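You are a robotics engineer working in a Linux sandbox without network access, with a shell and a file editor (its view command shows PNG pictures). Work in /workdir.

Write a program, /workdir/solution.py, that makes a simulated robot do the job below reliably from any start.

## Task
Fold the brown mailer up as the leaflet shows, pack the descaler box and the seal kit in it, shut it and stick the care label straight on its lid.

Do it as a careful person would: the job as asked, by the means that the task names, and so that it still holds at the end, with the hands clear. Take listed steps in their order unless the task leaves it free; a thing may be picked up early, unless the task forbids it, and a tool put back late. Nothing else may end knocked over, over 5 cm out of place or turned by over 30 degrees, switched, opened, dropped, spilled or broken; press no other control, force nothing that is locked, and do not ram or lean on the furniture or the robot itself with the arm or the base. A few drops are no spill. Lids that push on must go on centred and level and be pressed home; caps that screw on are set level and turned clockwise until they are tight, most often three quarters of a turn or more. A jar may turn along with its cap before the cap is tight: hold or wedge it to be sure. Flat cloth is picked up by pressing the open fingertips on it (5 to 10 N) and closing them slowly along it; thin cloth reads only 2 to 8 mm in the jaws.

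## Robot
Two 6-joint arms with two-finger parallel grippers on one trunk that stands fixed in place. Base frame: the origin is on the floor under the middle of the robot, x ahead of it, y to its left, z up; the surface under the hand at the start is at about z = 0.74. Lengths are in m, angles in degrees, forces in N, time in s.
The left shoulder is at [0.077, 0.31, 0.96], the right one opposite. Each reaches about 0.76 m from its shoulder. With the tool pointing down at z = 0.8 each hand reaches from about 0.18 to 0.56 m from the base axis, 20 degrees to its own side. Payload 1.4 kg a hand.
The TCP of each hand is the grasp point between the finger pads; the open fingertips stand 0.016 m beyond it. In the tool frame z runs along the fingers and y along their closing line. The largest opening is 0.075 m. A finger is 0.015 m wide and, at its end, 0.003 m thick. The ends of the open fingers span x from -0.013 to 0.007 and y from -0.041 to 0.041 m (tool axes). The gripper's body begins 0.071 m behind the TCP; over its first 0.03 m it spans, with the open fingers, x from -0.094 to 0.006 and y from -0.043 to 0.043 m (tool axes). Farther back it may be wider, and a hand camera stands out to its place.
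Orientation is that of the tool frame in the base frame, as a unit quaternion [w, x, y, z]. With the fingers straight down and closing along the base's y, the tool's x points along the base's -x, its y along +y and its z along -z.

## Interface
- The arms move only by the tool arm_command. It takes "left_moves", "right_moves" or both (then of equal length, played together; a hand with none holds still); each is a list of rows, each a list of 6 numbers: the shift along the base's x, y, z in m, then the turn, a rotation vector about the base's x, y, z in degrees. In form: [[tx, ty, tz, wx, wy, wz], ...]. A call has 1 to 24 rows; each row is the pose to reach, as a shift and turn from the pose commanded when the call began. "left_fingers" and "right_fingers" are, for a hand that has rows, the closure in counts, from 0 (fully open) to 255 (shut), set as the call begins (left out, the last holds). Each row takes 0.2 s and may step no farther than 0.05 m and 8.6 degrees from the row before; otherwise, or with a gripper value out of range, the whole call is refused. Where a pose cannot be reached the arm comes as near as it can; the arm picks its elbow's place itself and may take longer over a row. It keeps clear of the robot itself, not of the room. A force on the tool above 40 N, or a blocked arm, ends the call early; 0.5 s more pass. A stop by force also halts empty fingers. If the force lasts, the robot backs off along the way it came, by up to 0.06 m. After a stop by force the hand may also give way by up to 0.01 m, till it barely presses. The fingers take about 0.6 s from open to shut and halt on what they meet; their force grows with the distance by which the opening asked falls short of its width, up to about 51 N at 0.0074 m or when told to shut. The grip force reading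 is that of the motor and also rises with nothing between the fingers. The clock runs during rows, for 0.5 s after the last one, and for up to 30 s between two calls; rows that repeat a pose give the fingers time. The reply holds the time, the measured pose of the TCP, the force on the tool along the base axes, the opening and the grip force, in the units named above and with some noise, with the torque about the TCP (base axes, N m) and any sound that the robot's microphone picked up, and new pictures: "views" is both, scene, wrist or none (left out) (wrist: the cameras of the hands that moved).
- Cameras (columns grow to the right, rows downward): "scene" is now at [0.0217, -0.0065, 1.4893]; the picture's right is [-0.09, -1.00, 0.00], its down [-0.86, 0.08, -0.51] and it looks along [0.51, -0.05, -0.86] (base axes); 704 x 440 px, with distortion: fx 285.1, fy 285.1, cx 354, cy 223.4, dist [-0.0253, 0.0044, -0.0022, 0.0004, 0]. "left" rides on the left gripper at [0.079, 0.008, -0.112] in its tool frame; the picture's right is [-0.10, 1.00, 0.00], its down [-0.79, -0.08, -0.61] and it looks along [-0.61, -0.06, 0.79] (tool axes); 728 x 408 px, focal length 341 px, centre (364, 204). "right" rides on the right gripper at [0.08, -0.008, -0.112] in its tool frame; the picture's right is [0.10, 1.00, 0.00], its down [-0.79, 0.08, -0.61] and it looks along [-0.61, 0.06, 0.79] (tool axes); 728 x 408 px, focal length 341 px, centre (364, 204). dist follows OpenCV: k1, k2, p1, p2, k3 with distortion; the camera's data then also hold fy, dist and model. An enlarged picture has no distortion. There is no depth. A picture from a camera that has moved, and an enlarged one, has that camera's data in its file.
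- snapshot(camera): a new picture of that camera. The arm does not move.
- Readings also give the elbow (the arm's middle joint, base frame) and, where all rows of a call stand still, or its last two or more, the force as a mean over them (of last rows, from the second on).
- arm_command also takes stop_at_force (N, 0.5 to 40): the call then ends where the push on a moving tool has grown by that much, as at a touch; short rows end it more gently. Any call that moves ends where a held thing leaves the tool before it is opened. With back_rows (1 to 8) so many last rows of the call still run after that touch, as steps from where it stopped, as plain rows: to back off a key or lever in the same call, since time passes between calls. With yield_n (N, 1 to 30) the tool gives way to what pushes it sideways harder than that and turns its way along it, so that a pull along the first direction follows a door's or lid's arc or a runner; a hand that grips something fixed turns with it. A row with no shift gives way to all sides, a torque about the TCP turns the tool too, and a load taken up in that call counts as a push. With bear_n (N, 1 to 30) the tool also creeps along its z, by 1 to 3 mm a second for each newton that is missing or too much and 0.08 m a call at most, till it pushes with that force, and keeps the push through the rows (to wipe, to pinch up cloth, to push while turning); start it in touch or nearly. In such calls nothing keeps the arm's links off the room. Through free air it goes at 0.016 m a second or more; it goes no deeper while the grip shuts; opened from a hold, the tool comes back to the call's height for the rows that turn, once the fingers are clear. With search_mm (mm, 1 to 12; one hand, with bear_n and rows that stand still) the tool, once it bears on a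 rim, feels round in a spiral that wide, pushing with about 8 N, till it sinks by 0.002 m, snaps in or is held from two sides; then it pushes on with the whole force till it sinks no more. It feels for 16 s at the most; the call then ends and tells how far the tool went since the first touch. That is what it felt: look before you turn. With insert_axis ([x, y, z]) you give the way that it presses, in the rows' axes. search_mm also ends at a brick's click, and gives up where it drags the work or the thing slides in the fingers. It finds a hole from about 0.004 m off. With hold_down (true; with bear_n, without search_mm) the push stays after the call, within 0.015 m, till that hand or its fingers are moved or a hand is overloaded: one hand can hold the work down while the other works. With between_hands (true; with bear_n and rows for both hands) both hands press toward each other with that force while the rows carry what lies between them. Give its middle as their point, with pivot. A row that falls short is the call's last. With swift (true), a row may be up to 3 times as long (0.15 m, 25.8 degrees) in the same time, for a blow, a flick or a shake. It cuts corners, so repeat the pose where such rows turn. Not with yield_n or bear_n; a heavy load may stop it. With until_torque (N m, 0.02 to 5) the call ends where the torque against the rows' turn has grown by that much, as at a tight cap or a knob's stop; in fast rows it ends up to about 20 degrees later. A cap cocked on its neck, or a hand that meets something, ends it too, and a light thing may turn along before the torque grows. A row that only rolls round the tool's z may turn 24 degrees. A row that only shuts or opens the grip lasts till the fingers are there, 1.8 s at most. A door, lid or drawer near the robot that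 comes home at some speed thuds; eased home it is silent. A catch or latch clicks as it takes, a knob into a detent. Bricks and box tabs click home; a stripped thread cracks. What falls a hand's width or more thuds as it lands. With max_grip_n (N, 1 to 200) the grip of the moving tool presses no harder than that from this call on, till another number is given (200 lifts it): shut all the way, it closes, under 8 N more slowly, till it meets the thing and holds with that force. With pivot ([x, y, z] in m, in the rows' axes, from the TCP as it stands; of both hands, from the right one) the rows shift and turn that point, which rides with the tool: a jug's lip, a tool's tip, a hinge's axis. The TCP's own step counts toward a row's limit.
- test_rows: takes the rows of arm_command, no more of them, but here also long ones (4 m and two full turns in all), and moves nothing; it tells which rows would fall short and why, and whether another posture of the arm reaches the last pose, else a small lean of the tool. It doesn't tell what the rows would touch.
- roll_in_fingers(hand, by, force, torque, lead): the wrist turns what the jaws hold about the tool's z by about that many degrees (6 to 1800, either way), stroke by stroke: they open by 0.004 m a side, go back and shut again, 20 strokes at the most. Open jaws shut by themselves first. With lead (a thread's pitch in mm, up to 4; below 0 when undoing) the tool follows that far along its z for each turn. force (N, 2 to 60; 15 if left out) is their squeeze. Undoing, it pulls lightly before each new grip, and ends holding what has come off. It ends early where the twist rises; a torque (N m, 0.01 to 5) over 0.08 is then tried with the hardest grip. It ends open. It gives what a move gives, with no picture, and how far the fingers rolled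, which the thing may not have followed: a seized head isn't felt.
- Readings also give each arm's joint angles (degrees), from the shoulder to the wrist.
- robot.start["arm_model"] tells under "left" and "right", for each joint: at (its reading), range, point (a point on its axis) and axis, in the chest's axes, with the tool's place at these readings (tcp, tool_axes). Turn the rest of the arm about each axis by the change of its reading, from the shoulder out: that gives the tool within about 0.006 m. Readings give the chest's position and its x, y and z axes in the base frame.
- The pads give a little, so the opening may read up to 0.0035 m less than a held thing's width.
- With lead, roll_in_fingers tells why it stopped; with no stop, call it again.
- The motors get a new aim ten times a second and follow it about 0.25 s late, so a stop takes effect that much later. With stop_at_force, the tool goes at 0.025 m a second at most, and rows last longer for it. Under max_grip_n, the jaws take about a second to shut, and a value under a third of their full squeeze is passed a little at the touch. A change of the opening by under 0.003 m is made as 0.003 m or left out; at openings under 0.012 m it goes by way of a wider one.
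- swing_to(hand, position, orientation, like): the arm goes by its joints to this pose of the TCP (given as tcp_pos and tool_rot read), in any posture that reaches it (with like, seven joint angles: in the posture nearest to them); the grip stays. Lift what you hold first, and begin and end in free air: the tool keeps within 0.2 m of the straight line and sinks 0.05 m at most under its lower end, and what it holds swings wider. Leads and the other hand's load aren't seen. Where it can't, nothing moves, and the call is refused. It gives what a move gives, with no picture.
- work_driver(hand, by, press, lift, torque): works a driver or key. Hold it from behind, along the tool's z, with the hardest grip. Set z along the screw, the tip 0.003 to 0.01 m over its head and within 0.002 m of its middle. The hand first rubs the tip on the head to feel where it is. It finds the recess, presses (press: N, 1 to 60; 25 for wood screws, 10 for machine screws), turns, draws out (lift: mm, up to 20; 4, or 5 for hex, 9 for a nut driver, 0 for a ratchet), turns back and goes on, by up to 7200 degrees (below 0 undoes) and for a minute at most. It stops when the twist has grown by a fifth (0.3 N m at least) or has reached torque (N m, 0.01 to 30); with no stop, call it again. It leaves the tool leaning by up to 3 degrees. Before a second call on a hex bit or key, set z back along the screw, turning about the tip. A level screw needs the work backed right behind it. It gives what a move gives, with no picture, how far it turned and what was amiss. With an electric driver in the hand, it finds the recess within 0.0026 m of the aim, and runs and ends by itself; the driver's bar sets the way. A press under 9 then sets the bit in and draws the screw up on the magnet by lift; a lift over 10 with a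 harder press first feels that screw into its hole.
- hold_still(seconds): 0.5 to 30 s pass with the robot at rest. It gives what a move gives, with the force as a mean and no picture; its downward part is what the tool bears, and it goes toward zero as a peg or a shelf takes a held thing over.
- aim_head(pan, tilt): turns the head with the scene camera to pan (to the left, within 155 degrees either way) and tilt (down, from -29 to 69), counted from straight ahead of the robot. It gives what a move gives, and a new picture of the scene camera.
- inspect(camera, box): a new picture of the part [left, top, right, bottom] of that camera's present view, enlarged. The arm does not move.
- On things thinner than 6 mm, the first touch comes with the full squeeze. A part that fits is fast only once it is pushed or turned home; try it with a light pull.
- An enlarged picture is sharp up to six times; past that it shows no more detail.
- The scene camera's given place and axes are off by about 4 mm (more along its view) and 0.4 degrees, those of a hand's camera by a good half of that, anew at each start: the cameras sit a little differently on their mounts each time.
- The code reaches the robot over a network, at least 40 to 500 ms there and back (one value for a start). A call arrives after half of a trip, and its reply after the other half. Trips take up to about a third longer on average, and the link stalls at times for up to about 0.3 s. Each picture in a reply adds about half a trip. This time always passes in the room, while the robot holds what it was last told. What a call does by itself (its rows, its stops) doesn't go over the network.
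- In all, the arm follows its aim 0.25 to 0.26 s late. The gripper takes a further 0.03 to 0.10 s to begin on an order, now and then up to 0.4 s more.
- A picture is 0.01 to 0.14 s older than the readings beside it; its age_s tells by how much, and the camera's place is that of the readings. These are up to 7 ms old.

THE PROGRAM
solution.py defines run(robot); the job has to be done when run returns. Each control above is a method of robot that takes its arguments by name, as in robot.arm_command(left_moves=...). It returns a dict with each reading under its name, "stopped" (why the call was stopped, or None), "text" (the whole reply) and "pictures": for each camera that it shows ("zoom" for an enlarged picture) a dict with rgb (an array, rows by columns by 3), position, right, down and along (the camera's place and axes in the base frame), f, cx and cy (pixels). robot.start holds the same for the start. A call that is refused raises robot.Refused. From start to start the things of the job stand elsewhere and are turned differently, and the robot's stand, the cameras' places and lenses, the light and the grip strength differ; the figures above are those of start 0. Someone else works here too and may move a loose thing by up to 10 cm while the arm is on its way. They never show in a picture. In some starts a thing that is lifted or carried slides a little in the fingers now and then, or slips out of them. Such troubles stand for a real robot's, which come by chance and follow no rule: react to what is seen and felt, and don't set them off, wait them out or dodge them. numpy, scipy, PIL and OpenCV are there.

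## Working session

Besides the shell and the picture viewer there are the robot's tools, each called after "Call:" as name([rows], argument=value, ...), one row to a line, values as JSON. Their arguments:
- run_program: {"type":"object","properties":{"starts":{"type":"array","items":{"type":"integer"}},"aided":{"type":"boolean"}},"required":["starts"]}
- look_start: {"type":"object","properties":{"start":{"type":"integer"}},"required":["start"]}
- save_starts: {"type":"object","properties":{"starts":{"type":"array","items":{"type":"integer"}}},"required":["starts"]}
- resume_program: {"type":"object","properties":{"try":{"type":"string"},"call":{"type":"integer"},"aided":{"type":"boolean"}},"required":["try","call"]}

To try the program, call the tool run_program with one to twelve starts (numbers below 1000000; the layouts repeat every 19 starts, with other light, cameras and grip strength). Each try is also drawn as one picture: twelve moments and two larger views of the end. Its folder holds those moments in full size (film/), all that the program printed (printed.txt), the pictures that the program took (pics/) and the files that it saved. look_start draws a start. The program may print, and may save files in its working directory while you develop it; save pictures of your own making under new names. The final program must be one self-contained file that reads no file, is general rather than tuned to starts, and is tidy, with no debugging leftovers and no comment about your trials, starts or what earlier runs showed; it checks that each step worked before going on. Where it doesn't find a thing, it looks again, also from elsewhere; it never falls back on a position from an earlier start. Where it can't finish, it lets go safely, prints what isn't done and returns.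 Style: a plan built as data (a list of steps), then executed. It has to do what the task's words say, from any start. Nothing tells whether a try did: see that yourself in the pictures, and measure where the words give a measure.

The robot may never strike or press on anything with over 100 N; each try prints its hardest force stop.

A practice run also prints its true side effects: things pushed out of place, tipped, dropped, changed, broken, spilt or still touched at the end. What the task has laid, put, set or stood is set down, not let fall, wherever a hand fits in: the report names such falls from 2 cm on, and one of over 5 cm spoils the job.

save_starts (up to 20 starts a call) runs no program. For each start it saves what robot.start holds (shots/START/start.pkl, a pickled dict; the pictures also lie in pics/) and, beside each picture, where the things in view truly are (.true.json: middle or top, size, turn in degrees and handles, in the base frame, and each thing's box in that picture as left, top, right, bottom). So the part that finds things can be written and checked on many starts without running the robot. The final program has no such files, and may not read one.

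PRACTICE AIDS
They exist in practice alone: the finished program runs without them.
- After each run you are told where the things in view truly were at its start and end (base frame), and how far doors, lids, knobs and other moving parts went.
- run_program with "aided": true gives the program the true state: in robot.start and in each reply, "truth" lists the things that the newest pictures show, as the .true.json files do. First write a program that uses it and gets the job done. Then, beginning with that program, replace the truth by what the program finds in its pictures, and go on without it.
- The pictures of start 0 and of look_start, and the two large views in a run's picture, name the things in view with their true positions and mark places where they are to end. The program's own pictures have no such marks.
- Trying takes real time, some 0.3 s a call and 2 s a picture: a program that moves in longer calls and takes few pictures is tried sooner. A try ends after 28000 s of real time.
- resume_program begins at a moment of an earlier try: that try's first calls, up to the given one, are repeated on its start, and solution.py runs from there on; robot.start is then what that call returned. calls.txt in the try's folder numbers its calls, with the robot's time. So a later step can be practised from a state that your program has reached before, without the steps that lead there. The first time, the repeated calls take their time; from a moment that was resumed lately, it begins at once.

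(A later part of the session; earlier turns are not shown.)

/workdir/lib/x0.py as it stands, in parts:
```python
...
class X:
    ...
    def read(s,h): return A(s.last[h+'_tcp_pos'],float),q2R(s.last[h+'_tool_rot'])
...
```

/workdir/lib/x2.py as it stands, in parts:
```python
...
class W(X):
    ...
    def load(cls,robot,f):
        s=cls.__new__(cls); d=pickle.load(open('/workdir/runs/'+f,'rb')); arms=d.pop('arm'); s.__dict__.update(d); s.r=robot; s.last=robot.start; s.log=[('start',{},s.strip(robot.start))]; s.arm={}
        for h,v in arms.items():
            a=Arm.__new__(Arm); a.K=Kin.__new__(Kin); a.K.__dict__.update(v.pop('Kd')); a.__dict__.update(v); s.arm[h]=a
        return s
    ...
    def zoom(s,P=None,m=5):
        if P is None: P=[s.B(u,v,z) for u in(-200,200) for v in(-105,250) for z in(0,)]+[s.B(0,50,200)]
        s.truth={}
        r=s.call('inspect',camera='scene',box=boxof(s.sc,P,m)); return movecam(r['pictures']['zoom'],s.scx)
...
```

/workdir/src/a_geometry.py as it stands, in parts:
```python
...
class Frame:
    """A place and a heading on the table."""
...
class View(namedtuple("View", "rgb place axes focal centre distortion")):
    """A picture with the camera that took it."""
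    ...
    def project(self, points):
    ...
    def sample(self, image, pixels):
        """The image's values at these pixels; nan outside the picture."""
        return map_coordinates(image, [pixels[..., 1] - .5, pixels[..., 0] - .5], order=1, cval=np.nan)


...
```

```bash
cd /workdir && cat exp/e33.py; echo ----; cat exp/e40.py; echo ----; cat exp/e39.py; echo ---; cat tools/geo.py; echo ---; cat scratch/top.py; echo ---; cat scratch/lab_ik.py | head -60; cat b.sh; sed -n 1,75p lib/x0.py | grep -n "TNAME\|def boxof" -A4 | head -40
```

```text
STATE='054_start14/earsL_155.pkl'
def release(sg): return [one(sg,[Way((78.1,-4,14),(0,0,-32))],26,hold=1,tag='open',max_grip_n=200),one(sg,[100],tag='up'),one(sg,[Way((170,-25,110),(0,15,-20))])]
def main(x):
    x.slip=14
    stages(x,[('nudge',nudge_back(-1)+unhold(1)+floorhold(1)),('rollL',rollup(-1)),('seatL',seat(-1)),('relL',release(-1)+unhold(1)+[one(1,[Way((150,-20,110),(0,25,-22))])]+floorhold(-1)),('rollR',rollup(1)),('seatR',seat(1)+release(1))]); x.zoom()
----
STATE='066_start14/over_290.pkl'
def lab(x,tag):
    t=[t for t in x.last.get('truth') or [] if t['name']=='care label']
    print('   ',tag,[(x.toB(A(k['centre'])).round(0),k['yaw'],k['tilt'],k['foot_top_z']) for k in t],x.last['right_grip_width'])
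def main(x):
    t=33; o=(-90,0,t-90); x.o=A([.415,-.101,.7408]); x.Rm=Rz(-58)
    cam=x.call('aim_head',pan=-15,tilt=62)['pictures']['scene']
    def z(tag,c=(0,-10,60),m=80):
        x.call('inspect',camera='scene',box=boxof(cam,[x.B(c[0]+a,c[1]+b,c[2]) for a in(-m,m) for b in(-m*.7,m*.7)])); x.last['truth']=x.log[-1][2]['truth']; lab(x,tag)
    travel(x,1,Way((10,-10,130),o)); z('over'); x.dump('over')
    _play(x,[one(1,[Way((10,-6,78),o)],step=5,views='wrist',tag='touch')]); z('touch')
    _play(x,[one(1,[Way((10,-11,62),o)],step=3,hold=3,views='wrist',tag='low')]); z('low'); x.dump('low')
    _play(x,[one(1,[Way((10,-9,68),o)],12,hold=2,views='wrist',tag='open')]); z('open')
    _play(x,[one(1,[Way((10,-35,68),o)],step=3,views='wrist',tag='back')]); z('back')
    _play(x,[one(1,[Way((10,-45,100),o)],step=6,views='wrist',tag='up')]); z('up')
    _play(x,[one(1,[Way((10,-45,130),o)])]); x.dump('up')
    def dab(u,v,N=4): return [Way((u,v,66),(0,15,-15)),Way((u,v,60.5),(0,15,-15),(0,0,-N)),Way((u,v,60.5),(0,15,-15),(0,0,-N)),Way((u,v,66),(0,15,-15))]
    travel(x,1,Way((120,0,130),(0,15,-15))); z('free')
    _play(x,[one(1,[Way((10,5,90),(0,15,-15))],0)]+[one(1,dab(10+u,v),step=12) for u,v in((0,8),(0,-15),(28,-14),(28,14),(-28,14),(-28,-14))]+[one(1,[Way((120,0,130),(0,15,-15))])]); z('dabbed')
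----
STATE='060_start14/free_275.pkl'
def lab(x,tag):
    t=[t for t in x.last.get('truth') or [] if t['name']=='care label']
    print('   ',tag,[(x.toB(A(k['centre'])).round(0),k['yaw'],k['tilt'],k['foot_top_z']) for k in t],x.last['right_grip_width'])
def main(x):
    _play(x,carry(0,30,35)); _play(x,[Move({1:[Way((200,-20,150),(0,20,0))],-1:[Way((220,20,130),(0,20,0))]})])
    x.call('aim_head',pan=-15,tilt=62); retruth(x); bo,bR=x.o,x.Rm; print(bo,x.truth['brown mailer']['yaw'])
    x.o=A([0.389,-0.513,.7408]); x.Rm=Rz(-55); t=33; o=(-90,0,t-90)
    travel(x,1,Way((0,-45,130),o))
    _play(x,[one(1,[Way((0,-38,82),o)],22),one(1,[Way((0,-10,78),o)],step=6),one(1,[Way((0,-10,80),o)],0,hold=4),one(1,[Way((0,-12,90),o),Way((0,-14,100),o),Way((0,-25,140),o)],step=5,views='wrist')]); lab(x,'held')
    x.o,x.Rm=bo,bR
    cam=x.call('aim_head',pan=-15,tilt=62)['pictures']['scene']
    def z(tag,c=(0,-10,60),m=80):
        x.call('inspect',camera='scene',box=boxof(cam,[x.B(c[0]+a,c[1]+b,c[2]) for a in(-m,m) for b in(-m*.7,m*.7)])); x.last['truth']=x.log[-1][2]['truth']; lab(x,tag)
    travel(x,1,Way((10,-10,130),o)); z('over'); x.dump('over')
    _play(x,[one(1,[Way((10,-6,78),o)],step=5,views='wrist',tag='touch')]); z('touch')
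    _play(x,[one(1,[Way((10,-11,62),o)],step=3,hold=3,views='wrist',tag='low')]); z('low'); x.dump('low')
    _play(x,[one(1,[Way((10,-9,68),o)],12,hold=2,views='wrist',tag='open')]); z('open')
    _play(x,[one(1,[Way((10,-35,68),o)],step=3,views='wrist',tag='back')]); z('back')
    _play(x,[one(1,[Way((10,-45,100),o)],step=6,views='wrist',tag='up')]); z('up')
    _play(x,[one(1,[Way((10,-45,130),o)])]); x.dump('up')
    def dab(u,v,N=4): return [Way((u,v,66),(0,15,-15)),Way((u,v,60.5),(0,15,-15),(0,0,-N)),Way((u,v,60.5),(0,15,-15),(0,0,-N)),Way((u,v,66),(0,15,-15))]
    travel(x,1,Way((120,0,130),(0,15,-15))); z('free')
    _play(x,[one(1,[Way((10,5,90),(0,15,-15))],0)]+[one(1,dab(10+u,v),step=12) for u,v in((0,8),(0,-15),(28,-14),(28,14),(-28,14),(-28,-14))]+[one(1,[Way((120,0,130),(0,15,-15))])]); z('dabbed')
---
import sys,pickle; 
for f in ('x0','x1'): exec(open(f'/workdir/lib/{f}.py').read())
c_=lambda a:np.cos(np.radians(a)); s_=lambda a:np.sin(np.radians(a))
def edge(P,step=4):
    return np.concatenate([np.linspace(a,b,int(np.linalg.norm(np.subtract(b,a))/step)+2) for a,b in zip(P,list(P[1:])+[P[0]])])
BL=[(7,0),(-5.5,0),(-20,16),(-45,46),(-75,64),(-94,76),(-94,87),(7,87),(7,71),(7,29),(7,16)]
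def boxpts(lo,hi,step=8):
    g=np.stack(np.meshgrid(*[np.linspace(a,b,int((b-a)/step)+2) for a,b in zip(lo,hi)],indexing='ij'),-1).reshape(-1,3)
    return g[(np.isclose(g,lo)|np.isclose(g,hi)).sum(1)>=2]
def gripper(w=0):
    E=edge(BL,3); t=np.interp(E[:,1],[0,16,29,71],[1.7,4.5,7,23]); P=[]
    for s in(1,-1):
        for k in(0,1): P.append(np.c_[E[:,0],s*np.minimum(w/2+k*t,max(43,w/2+4)),-E[:,1]])
    P+=[boxpts([-94,-43,-117],[6,43,-87]),boxpts([-76,-33,-200],[-11,33,-117],12),boxpts([58,-25,-150],[100,25,-107])]
    return np.concatenate(P)
def orient(o,sg=1):
    yaw,tu,tv=o; return rv([0,sg*tu,0])@rv([-tv,0,0])@Rz(90+sg*yaw)@DOWN
def pdist(Q,P2):
    a=P2; b=np.roll(P2,-1,0); d=b-a; q=Q[:,None,:2]-a; t=np.clip((q*d).sum(2)/(d*d).sum(1),0,1); e=np.linalg.norm(q-t[...,None]*d,axis=2).min(1)
    cr=((a[:,1]>Q[:,None,1])!=(b[:,1]>Q[:,None,1]))&(Q[:,None,0]<d[:,0]*(Q[:,None,1]-a[:,1])/np.where(d[:,1]==0,1e-9,d[:,1])+a[:,0])
    return np.where(cr.sum(1)%2==1,0,e)
def clear(P,ang,names=None):
    F=frames(ang); out={}
    for n in names or PAN:
        Q=(P-[0,0,.75]-F[n][1]*1e3)@F[n][0]; m=np.abs(Q[:,2])<25
        out[n]=np.hypot(pdist(Q[m],A(PAN[n][3],float)),Q[m,2]).min()-.75 if m.any() else 25
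    return out
st=pickle.load(open('/workdir/shots/14/start.pkl','rb')); K=Kin(st['arm_model']['right'],A(st['chest position']))
def reach(p,o,x0,y0,yaw=-90,pt=(0,0,16)):
    Rm=Rz(yaw); R=Rm@orient(o); pw=A([x0,y0,.74])+Rm@A(p)*1e-3-R@A(pt)*1e-3
    q,e=K.ik(pw,R); return e<1e-3, np.minimum(q-K.lim[:,0],K.lim[:,1]-q).min(), q
---
import sys,glob,json,pickle
src=''.join(open(f'/workdir/lib/x{i}.py').read() for i in range(2)); exec(src)
sys.path.insert(0,'/workdir/tools'); from montage import montage
ims=[]
for s in range(19):
    st=pickle.load(open(f'/workdir/shots/{s}/start.pkl','rb')); c=st['pictures']['scene']; res=.003
    X_,Y_=np.meshgrid(np.arange(.85,.13,-res),np.arange(.65,-.65,-res),indexing='ij'); u=proj(c,np.c_[X_.ravel(),Y_.ravel(),np.full(X_.size,.74)]).astype(np.float32).reshape(*X_.shape,2)-.5
    im=cv2.remap(c['rgb'],u[...,0],u[...,1],cv2.INTER_LINEAR)[...,::-1].copy()
    for xx in(.2,.4,.6): cv2.line(im,(0,int((.85-xx)/res)),(6,int((.85-xx)/res)),(0,0,255))
    for yy in(-.4,-.2,0,.2,.4): cv2.line(im,(int((.65-yy)/res),240),(int((.65-yy)/res),232),(0,0,255))
    ims.append(im)
montage(ims,4,'/workdir/scratch/m.png',1.0,list(range(19)))
---
import sys,glob,json,pickle
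src=''.join(open(f'/workdir/lib/x{i}.py').read() for i in range(7)); exec(src)
st=pickle.load(open('/workdir/shots/0/start.pkl','rb')); K=Kin(st['arm_model']['right'],A(st['chest position']))
t0,R0,P0,W0=K.fk(A([0,0,90,0,90,0.]),True); W5=A([P0[4][0],P0[5][1],P0[5][2]])
def aik(p,R):
    M=R@R0.T; w=p-M@(t0-W5)-P0[0]; q1=np.degrees(np.arctan2(w[1],w[0])); M=Rz(-q1)@M
    ph=np.arcsin(-M[1,0]); th=np.arctan2(-M[2,0],M[0,0]); q6=np.arctan2(-M[1,2],M[1,1]); d=W5[0]-P0[3][0]
    r=np.hypot(w[0],w[1])-(P0[1][0]-P0[0][0])-d*np.cos(th); z=w[2]+P0[0][2]-P0[1][2]+d*np.sin(th)
    L1=P0[2][2]-P0[1][2]; e=P0[3]-P0[2]; L2=np.hypot(e[0],e[2]); D=np.hypot(r,z); c=(D*D-L1*L1-L2*L2)/(2*L1*L2)
    if abs(c)>1: return None
    b=np.arccos(c); q2=np.arctan2(r,z)-np.arctan2(L2*np.sin(b),L1+L2*c); q3=b-np.arctan2(e[0],e[2])
    return A([q1,*np.degrees([q2,q3,th-q2-q3,ph,q6])])+[0,0,90,0,90,0]
def margin(p,R):
    p=p-R@TIP; q=aik(p,R)
    if q is None: return -99
    xs=min((p+R@A([a,b,c]))[0] for a in(-.094,.006) for b in(-.043,.043) for c in(-.071,-.1))
    return min((q-K.lim[:,0]).min(),(K.lim[:,1]-q).min())
def lab(az,t,roll): return Rx(-t)@Rz(az)@np.c_[[roll,0,0],[0,0,-roll],[0,1,0]]
if __name__=='__main__':
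  print(aik(K.tcp,K.R0),K.q0)
  L=[[t for t in json.load(open(glob.glob(f'/workdir/shots/{s}/pics/*scene.true.json')[0]))['things'] if t['name']=='care label'][0] for s in range(19)]
  ch=lambda m:'X' if m<0 else str(min(9,int(m/3)))
  for roll in(1,-1):
   for t in(40,45,55):
    for az in(-60,-45,-30,-15,0,15,30,45,60):
        R=lab(az,t,roll); g=A([0,-11,3])*1e-3; out=''
        for l in L:
            M=Rz(l['yaw']); out+=ch(min(margin(A(l['centre'])+M@(g+d),M@R) for d in([0,0,0],[0,-.025,0],[0,-.01,.03])))
        print(roll,t,f'{az:3d}',out,' | ',' '.join(''.join(ch(min(margin(A([x0,y,.8])+Rz(-90)@(g+d),Rz(-90)@R) for d in([0,0,0],[0,-.025,0],[0,-.01,.03]))) for y in(-.1,-.05,0,.05,.1)) for x0 in(.37,.39,.43)))
#!/bin/bash
cat "$@" > /workdir/solution.py; python3 -m py_compile /workdir/solution.py
73:def boxof(c,P,m=5):
74-    u=proj(c,P); H,W=c['rgb'].shape[:2]
75-    return [int(max(0,u[:,0].min()-m)),int(max(0,u[:,1].min()-m)),int(min(W,u[:,0].max()+m)),int(min(H,u[:,1].max()+m))]
```

```bash
cd /workdir && python3 -c "
import json
d=json.load(open('shots/0/pics/000_scene.true.json'))
for t in d['things']: print(json.dumps(t)[:420])
"; ls shots/0/pics; grep -n "TNAME" lib/x1.py | head -3
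```

```text
{"name": "brown mailer", "centre": [0.326, -0.061, 0.741], "size": [0.161, 0.092, 0.002], "yaw": -56.0, "tilt": 0, "foot_top_z": [0.74, 0.742], "box": [329, 238, 394, 295]}
{"name": "descaler box", "centre": [0.409, 0.203, 0.757], "size": [0.078, 0.048, 0.018], "yaw": -75.0, "tilt": 0, "foot_top_z": [0.748, 0.766], "box": [252, 232, 283, 256]}
{"name": "brown mailer inside", "top": [0.329, -0.058, 0.742], "size": [0.122, 0.066], "yaw": -56.0}
{"name": "seal kit", "centre": [0.489, 0.228, 0.757], "size": [0.078, 0.048, 0.018], "yaw": -70.0, "tilt": 0, "foot_top_z": [0.748, 0.766], "box": [245, 209, 276, 233]}
{"name": "care label", "centre": [0.295, -0.404, 0.815], "size": [0.08, 0.046, 0.0], "yaw": -91.0, "tilt": 0, "foot_top_z": [0.815, 0.816], "box": [476, 244, 512, 263]}
{"name": "brown mailer front wall", "centre": [0.264, -0.102, 0.741], "moves": "turns", "axis": [-0.56, 0.83, 0.0], "pivot": [0.288, -0.086, 0.741], "now": 0.0, "shut_open": [90.0, 0.0], "box": [350, 260, 407, 311]}
{"name": "brown mailer right front ear", "centre": [0.32, -0.183, 0.741], "handles": [[0.331, -0.193, 0.741]], "moves": "turns", "axis": [-0.83, -0.56, 0.0], "pivot": [0.307, -0.168, 0.741], "now": -0.0, "shut_open": [90.0, 0.0], "box": [394, 253, 414, 275]}
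{"name": "brown mailer right outer wall", "centre": [0.387, -0.152, 0.741], "moves": "turns", "axis": [-0.83, -0.56, 0.0], "pivot": [0.371, -0.128, 0.741], "now": -0.0, "shut_open": [90.0, 0.0], "box": [373, 227, 408, 260]}
{"name": "brown mailer right wall top", "centre": [0.405, -0.178, 0.741], "moves": "turns", "axis": [-0.83, -0.56, 0.0], "pivot": [0.403, -0.176, 0.741], "now": -0.0, "shut_open": [90.0, 0.0], "box": [387, 227, 409, 247]}
{"name": "brown mailer right inner wall", "centre": [0.422, -0.203, 0.741], "handles": [[0.434, -0.22, 0.741]], "moves": "turns", "axis": [-0.83, -0.56, 0.0], "pivot": [0.406, -0.18, 0.741], "now": -0.0, "shut_open": [90.0, 0.0], "box": [388, 217, 421, 246]}
{"name": "brown mailer right back ear", "centre": [0.441, -0.101, 0.741], "handles": [[0.446, -0.115, 0.741]], "moves": "turns", "axis": [-0.83, -0.56, 0.0], "pivot": [0.432, -0.083, 0.741], "now": 0.0, "shut_open": [90.0, 0.0], "box": [360, 222, 381, 237]}
{"name": "brown mailer back wall", "centre": [0.388, -0.019, 0.741], "moves": "turns", "axis": [0.56, -0.83, 0.0], "pivot": [0.364, -0.035, 0.741], "now": -0.0, "shut_open": [90.0, 0.0], "box": [317, 225, 372, 270]}
{"name": "brown mailer left front ear", "centre": [0.21, -0.02, 0.741], "handles": [[0.205, -0.006, 0.741]], "moves": "turns", "axis": [0.83, 0.56, 0.0], "pivot": [0.219, -0.038, 0.741], "now": -0.0, "shut_open": [90.0, 0.0], "box": [339, 296, 364, 316]}
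{"name": "brown mailer left outer wall", "centre": [0.264, 0.03, 0.741], "moves": "turns", "axis": [0.83, 0.56, 0.0], "pivot": [0.281, 0.006, 0.741], "now": -0.0, "shut_open": [90.0, 0.0], "box": [311, 270, 350, 309]}
{"name": "brown mailer left back ear", "centre": [0.331, 0.062, 0.741], "handles": [[0.32, 0.071, 0.741]], "moves": "turns", "axis": [0.83, 0.56, 0.0], "pivot": [0.344, 0.047, 0.741], "now": 0.0, "shut_open": [90.0, 0.0], "box": [309, 255, 329, 277]}
{"name": "brown mailer left wall top", "centre": [0.247, 0.056, 0.741], "moves": "turns", "axis": [0.83, 0.56, 0.0], "pivot": [0.248, 0.054, 0.741], "now": -0.0, "shut_open": [90.0, 0.0], "box": [311, 284, 331, 309]}
000_left.json
000_left.png
000_left.true.json
000_right.json
000_right.png
000_right.true.json
000_scene.json
000_scene.png
000_scene.true.json
20:TNAME={'front':'front wall','back':'back wall','lid':'lid','tuck':'tuck flap'}
22:    TNAME.update({'fe'+sd:w+' front ear','be'+sd:w+' back ear','wing'+sd:w+' lid wing','out'+sd:w+' outer wall','top'+sd:w+' wall top','in'+sd:w+' inner wall'})
```

```bash
cd /workdir && python3 scratch/top.py; ls runs | tail -20; ls runs/055_start14 runs/055_start14/pics | head -50
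```

```text
048_start14
049_start14
050_start14
051_start14
052_start14
053_start14
054_start14
055_start14
056_start14
057_start14
058_start14
059_start14
060_start14
061_start14
062_start14
063_start14
064_start14
065_start14
066_start14
067_start14
runs/055_start14:
calls.txt
film
film.png
log.pkl
nudge_164.pkl
pics
printed.txt
relL_187.pkl
rollL_172.pkl
rollR_195.pkl
seatL_179.pkl
seatR_205.pkl
solution.py
state_206.pkl

runs/055_start14/pics:
202_scene.json
202_scene.png
211_scene.json
211_scene.png
219_scene.json
219_scene.png
226_scene.json
226_scene.png
234_scene.json
234_scene.png
242_scene.json
242_scene.png
252_zoom.json
252_zoom.png
```

View /workdir/scratch/m.png

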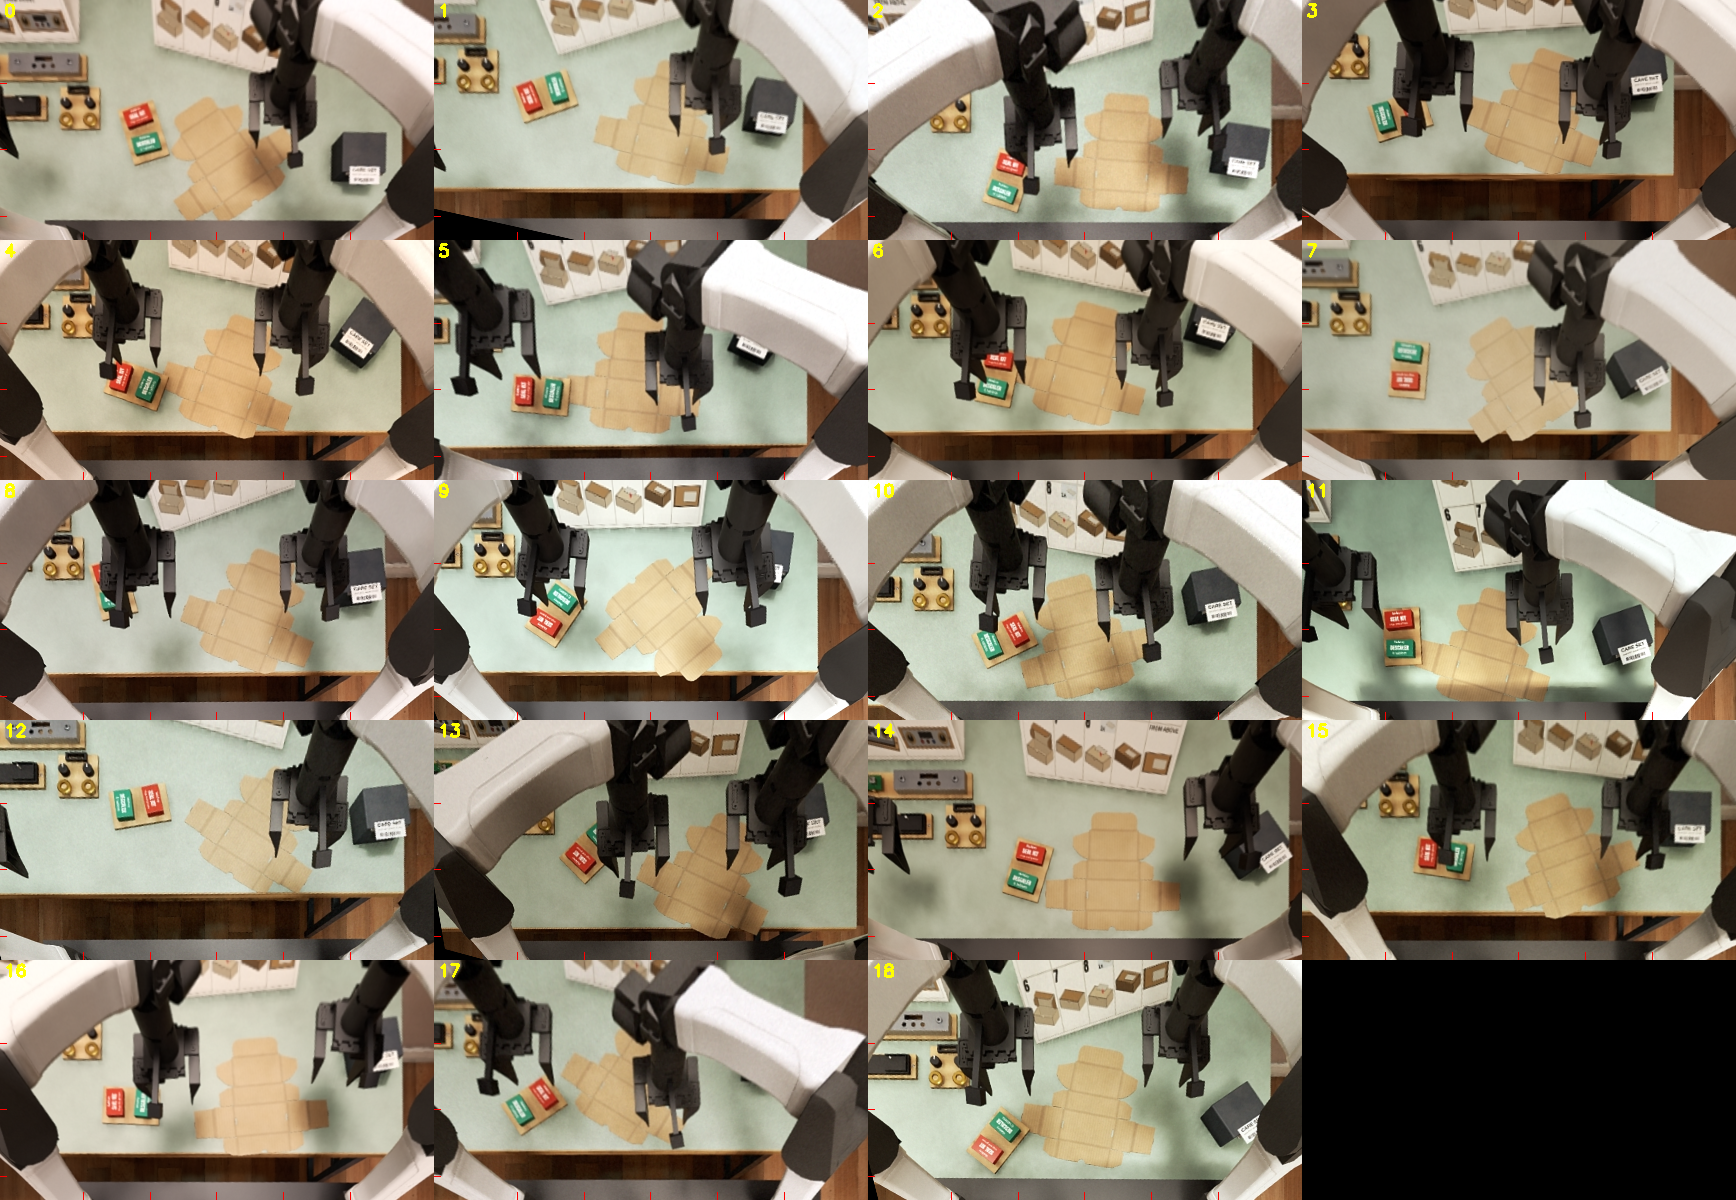

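```bash
cd /workdir && cat > scratch/col.py <<'E'
import pickle,json,glob
for f in('a_geometry',): exec(open(f'/workdir/src/{f}.py').read())
np.set_printoptions(precision=2,suppress=True,linewidth=200)
names=set()
for s in range(19):
    st=pickle.load(open(f'shots/{s}/start.pkl','rb')); v=View.of(st['pictures']['scene'])
    T={t['name']:t for f in glob.glob(f'shots/{s}/pics/*.true.json') for t in json.load(open(f))['things']}; names|=set(T)
    L=np.log(cv2.GaussianBlur(v.rgb.astype(np.float32),(0,0),.7)+8); F=[L[...,0]-L[...,1],L[...,1]-L[...,2],L[...,1]]
    def med(P): return np.array([np.nanmedian(v.sample(f,v.project(P))) for f in F])
    g=np.stack(np.meshgrid(np.linspace(-1,1,15),np.linspace(-1,1,15),[0]),-1).reshape(-1,3)
    fr=lambda n:Frame(*np.array(T[n]['centre'][:2])*1000,T[n]['yaw'])
    P=vec(480,0,0)+g*(150,450,0); a=np.array([v.sample(f,v.project(P)) for f in F]).T; tab=np.median(a[(a[:,0]<np.percentile(a[:,0],25))&(a[:,2]>4.5)],0)
    o=f'{s:2d} table{tab} card{med(fr("brown mailer").out(g*(70,40,0)))-tab} floor{med(vec(235,-300,0)+g*(10,40,0))-tab}'
    for n,z,k in(('seal kit',26,'red'),('descaler box',26,'grn'),('care label',75,'lab')):
        if n in T: o+=f' {k}{med(fr(n).out(g*(36,20,0)+z*Z))-tab}'
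    if 'care label' in T: o+=f' feed{med(fr("care label").out(g*(36,20,0)+75*Z+70*Y))-tab}'
    print(o)
print([n for n in names if 'mailer' not in n])
E
python3 scratch/col.py; python3 -c "
from PIL import Image; import glob
for f in sorted(glob.glob('/workdir/runs/06*/pics/*zoom.png'))[:3]+sorted(glob.glob('/workdir/runs/05[2-6]*/pics/*zoom.png'))[:6]: print(f,Image.open(f).size)"; cat runs/055_start14/pics/252_zoom.json
```

```text
 0 table[0.01 0.12 5.27] card[ 0.18  0.19 -0.07] floor[ 0.    0.04 -0.17] red[ 0.7   0.1  -0.58] grn[-0.35  0.08 -0.12] lab[ 0.04 -0.09  0.19] feed[ 0.08 -0.11 -0.88]
 1 table[-0.03  0.08  5.36] card[ 0.15  0.18 -0.06] floor[ 0.43  0.32 -1.63] red[ 0.75  0.16 -0.73] grn[-0.33  0.12 -0.18] lab[ 0.06 -0.04  0.04] feed[ 0.07 -0.05 -0.93]
 2 table[-0.05  0.1   5.32] card[0.17 0.16 0.03] floor[-0.    0.06 -0.41] red[ 0.6   0.09 -0.51] grn[-0.28  0.07 -0.05] lab[ 0.05 -0.1   0.16] feed[ 0.06 -0.11 -0.88]
 3 table[-0.02  0.15  5.19] card[ 0.19  0.18 -0.01] floor[ 0.52  0.34 -1.42] red[ 0.2  -0.03 -1.43] grn[-0.47  0.08 -0.16] lab[ 0.07 -0.09  0.13] feed[ 0.08 -0.13 -1.01]
 4 table[0.02 0.15 5.31] card[ 0.18  0.2  -0.06] floor[ 0.47  0.31 -1.62] red[ 0.79  0.18 -0.93] grn[-0.37  0.18 -0.52] lab[ 0.05 -0.07  0.09] feed[ 0.07 -0.09 -0.99]
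 5 table[-0.06  0.11  5.29] card[ 0.22  0.2  -0.04] floor[ 0.33  0.28 -0.64] red[ 0.77  0.08 -0.63] grn[-0.32  0.09 -0.25] lab[ 0.09 -0.07  0.02] feed[ 0.14 -0.05 -0.13]
 6 table[-0.02  0.17  5.23] card[ 0.19  0.18 -0.  ] floor[ 0.42  0.2  -1.52] red[ 0.78  0.08 -0.84] grn[-0.37  0.07 -0.12] lab[ 0.08 -0.09  0.11] feed[ 0.1  -0.07  0.03]
 7 table[-0.01  0.1   5.28] card[ 0.12  0.12 -0.02] floor[ 0.38  0.3  -1.37] red[ 0.56  0.14 -0.47] grn[-0.34  0.08 -0.1 ] lab[ 0.05 -0.05  0.08] feed[ 0.05 -0.05 -0.84]
 8 table[-0.02  0.08  5.31] card[ 0.16  0.17 -0.03] floor[ 0.39  0.2  -1.61] red[ 0.14 -0.02 -1.23] grn[ 0.13  0.06 -1.38] lab[ 0.06 -0.06  0.08] feed[ 0.05 -0.11 -1.01]
 9 table[-0.08  0.08  5.42] card[ 0.16  0.15 -0.  ] floor[ 0.36  0.19 -1.4 ] red[ 0.77  0.15 -0.7 ] grn[-0.45  0.11 -0.16] lab[ 0.13 -0.03 -1.24] feed[ 0.05 -0.11 -0.92]
10 table[-0.06  0.13  5.28] card[ 0.19  0.2  -0.05] floor[-0.01  0.03 -0.11] red[ 0.84  0.16 -0.75] grn[-0.38  0.08 -0.09] lab[ 0.07 -0.09  0.12] feed[ 0.06 -0.11 -0.98]
11 table[-0.11  0.16  5.17] card[0.23 0.18 0.13] floor[ 0.    0.01 -0.25] red[ 1.01  0.13 -0.82] grn[-0.51  0.13 -0.22] lab[ 0.11 -0.11  0.22] feed[ 0.1  -0.14 -1.07]
12 table[-0.05  0.07  5.38] card[ 0.13  0.13 -0.05] floor[ 0.29  0.15 -2.  ] red[ 0.71  0.17 -0.69] grn[-0.53  0.12 -0.18] lab[ 0.05 -0.05  0.07] feed[ 0.03 -0.07 -0.8 ]
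13 table[-0.03  0.17  5.09] card[ 0.23  0.22 -0.09] floor[ 0.34  0.29 -0.65] red[ 0.87  0.12 -0.73] grn[ 0.07 -0.   -1.05] lab[ 0.1  -0.08 -0.24] feed[ 0.13 -0.05 -1.07]
14 table[-0.    0.15  5.21] card[ 0.17  0.18 -0.03] floor[ 0.01  0.06 -0.27] red[ 0.9   0.14 -0.8 ] grn[-0.47  0.11 -0.23] lab[ 0.06 -0.09  0.1 ] feed[ 0.08 -0.1  -0.97]
15 table[-0.05  0.18  5.2 ] card[ 0.21  0.2  -0.03] floor[ 0.48  0.33 -1.05] red[ 0.82  0.11 -0.69] grn[-0.32  0.1  -0.31] lab[ 0.07 -0.11  0.16] feed[ 0.06 -0.11 -1.  ]
16 table[0.   0.1  5.33] card[ 0.15  0.14 -0.01] floor[ 0.49  0.33 -1.62] red[ 0.59  0.09 -0.46] grn[-0.26  0.07 -0.12] lab[ 0.06 -0.05 -0.07] feed[ 0.12 -0.05 -1.6 ]
17 table[-0.03  0.12  5.27] card[ 0.18  0.18 -0.05] floor[ 0.43  0.27 -1.54] red[ 0.72  0.12 -0.62] grn[-0.25  0.08 -0.08] lab[ 0.09 -0.06 -0.04] feed[ 0.05 -0.12  0.26]
18 table[-0.07  0.17  5.19] card[0.18 0.13 0.12] floor[ 0.01  0.04 -0.26] red[ 0.5   0.01 -0.15] grn[-0.42  0.11 -0.09] lab[ 0.09 -0.1  -0.1 ] feed[ 0.07 -0.14 -0.73]
['trim ring', 'care set board', 'descaler box', 'panel dial', 'seal kit', 'care label']
/workdir/runs/060_start14/pics/337_zoom.png (704, 442)
/workdir/runs/061_start14/pics/338_zoom.png (704, 442)
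/workdir/runs/061_start14/pics/340_zoom.png (704, 442)
/workdir/runs/052_start14/pics/046_zoom.png (704, 442)
/workdir/runs/053_start14/pics/225_zoom.png (704, 442)
/workdir/runs/055_start14/pics/252_zoom.png (704, 442)
/workdir/runs/056_start14/pics/311_zoom.png (704, 442)
{"position": [0.018, -0.0081, 1.4861], "right": [-0.1249, -0.9922, 0.0], "down": [-0.8763, 0.1103, -0.4689], "along": [0.4652, -0.0586, -0.8833], "f": 1009.6, "cx": 284.1, "cy": 253.7, "age_s": 0.038}
```

```bash
cd /workdir && grep -h "locate" runs/005_start14/printed.txt runs/052_start14/printed.txt runs/021_start14/printed.txt | head; head -c 1500 runs/005_start14/printed.txt; python3 - <<'E'
import json,glob,numpy as np
for s in range(19):
    T={t['name']:t for f in glob.glob(f'/workdir/shots/{s}/pics/*.true.json') for t in json.load(open(f))['things']}
    if 'care set board' in T and 'seal kit' in T and 'descaler box' in T:
        b=T['care set board']; a=np.radians(b['yaw']); R=np.array([[np.cos(a),-np.sin(a)],[np.sin(a),np.cos(a)]])
        print(s,b['size'],[(((np.array(T[n]['centre'])-b['centre'])[:2]@R*1000).round(),T[n]['yaw']-b['yaw']) for n in('seal kit','descaler box')])
E
```

```text
locate [ 0.3203 -0.0828  0.7408] -91.11 448 [-0.    0.   -2.06 -0.1   0.23  0.  ]
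locate [ 0.3781 -0.0724  0.7408] -90.78 445 [-0.  0. -0.  0.  0.  0.]
locate [ 0.3203 -0.0828  0.7408] -91.11 448 [-0.    0.   -2.06 -0.1   0.23  0.  ]
right 0 (array([ 4.8, -4.1, -4.6]), array([-2.35, -0.29,  1.93]), 245)#4  | r [ 40.7   4.9 125.9] e[ 3.6  4.1 -6.1] F[ 0.9  0.2 -0.1] w75.0
right -30 (array([0. , 3.5, 2.1]), array([-0.25,  0.02,  0.41]), 196)#5  | r [42.4 46.4 81.9] e[-2.4  1.9  2.7] F[-0.3 -2.6  0.3] w75.0
right 20 (array([ 0. ,  0.3, -1.5]), array([-0.34,  0.16,  0.02]), 291)#6  | r [ 10.3 -30.  115.2] e[ 2.7 -2.3 -0.6] F[-0.9  1.   0.3] w75.0
right 60 (array([-2.7,  5.8,  3.7]), array([0.33, 0.39, 0.18]), 318)#7  | r [155.7  34.5 155.3] e[ 0.1 -6.6  3.2] F[-0.8  1.9  0.8] w75.0
right 100 (array([-0.9, -2. , -0.3]), array([0.09, 0.15, 0.03]), 209)#8  | r [ 33.7  -4.2 102.5] e[ 2.1 -2.7 -0.8] F[-0.3  0.5  0.3] w75.0
right 130 (array([ 1.3,  0.8, -0.2]), array([0.11, 0.05, 0.25]), 264)#9  | r [ 92.6  93.7 139.1] e[-0.6 -1.5 -1.2] F[-0.1 -4.1 -1.1] w75.0
right 80 (array([ 0.3, -0.8,  0.6]), array([ 0.25, -0.03,  0.01]), 166)#10  | r [-23.6  44.5  68. ] e[ 0.5 -1.1  2. ] F[ 1.6 -1.1 -0.5] w75.0
skip right 30 [ 0.388  -0.0688  0.8136]
[ 0.24 -0.18  0.65  0.62  1.23 -2.15  8.15  2.16  0.97 -0.08 -0.63  0.18 -2.81  0.45  3.22 -0.03 -0.18 -0.02  0.02  0.07  0.44]
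left 0 (array([ 6.9,  3.5, -8.4]), array([ 2.21, -0.42,  0.29]), 224)#12  | l [-39.5   6.8 124.3] e[-4.1  7.5 -7.8] F[-1.  -1.8  0.1] w75.0
left -30 (array([-3. , -4.5, -1.9]), array([ 0.93, -0.33, -1.07]), 164)#13  | l [-42.3  41.4  76.7] e[ 2.4 -1.4 -2.4] F[0.1 1.4 1.5] w74 [0.11, 0.17, 0.008] [(array([-1., 42.]), 3.0), (array([  0., -41.]), -2.0)]
5 [0.11, 0.17, 0.008] [(array([-0., 42.]), 3.0), (array([  0., -41.]), -2.0)]
7 [0.11, 0.17, 0.008] [(array([ 0., 42.]), 3.0), (array([ -0., -42.]), -3.0)]
9 [0.11, 0.17, 0.008] [(array([ 0., 42.]), 2.0), (array([ -0., -41.]), -3.0)]
10 [0.11, 0.17, 0.008] [(array([ 0., 42.]), 2.0), (array([ -0., -42.]), -3.0)]
11 [0.11, 0.17, 0.008] [(array([-1., 42.]), 3.0), (array([ -0., -42.]), -2.0)]
15 [0.11, 0.17, 0.008] [(array([ 0., 42.]), 2.0), (array([ -0., -41.]), -3.0)]
17 [0.11, 0.17, 0.008] [(array([-0., 42.]), 2.0), (array([ -1., -42.]), -3.0)]
```

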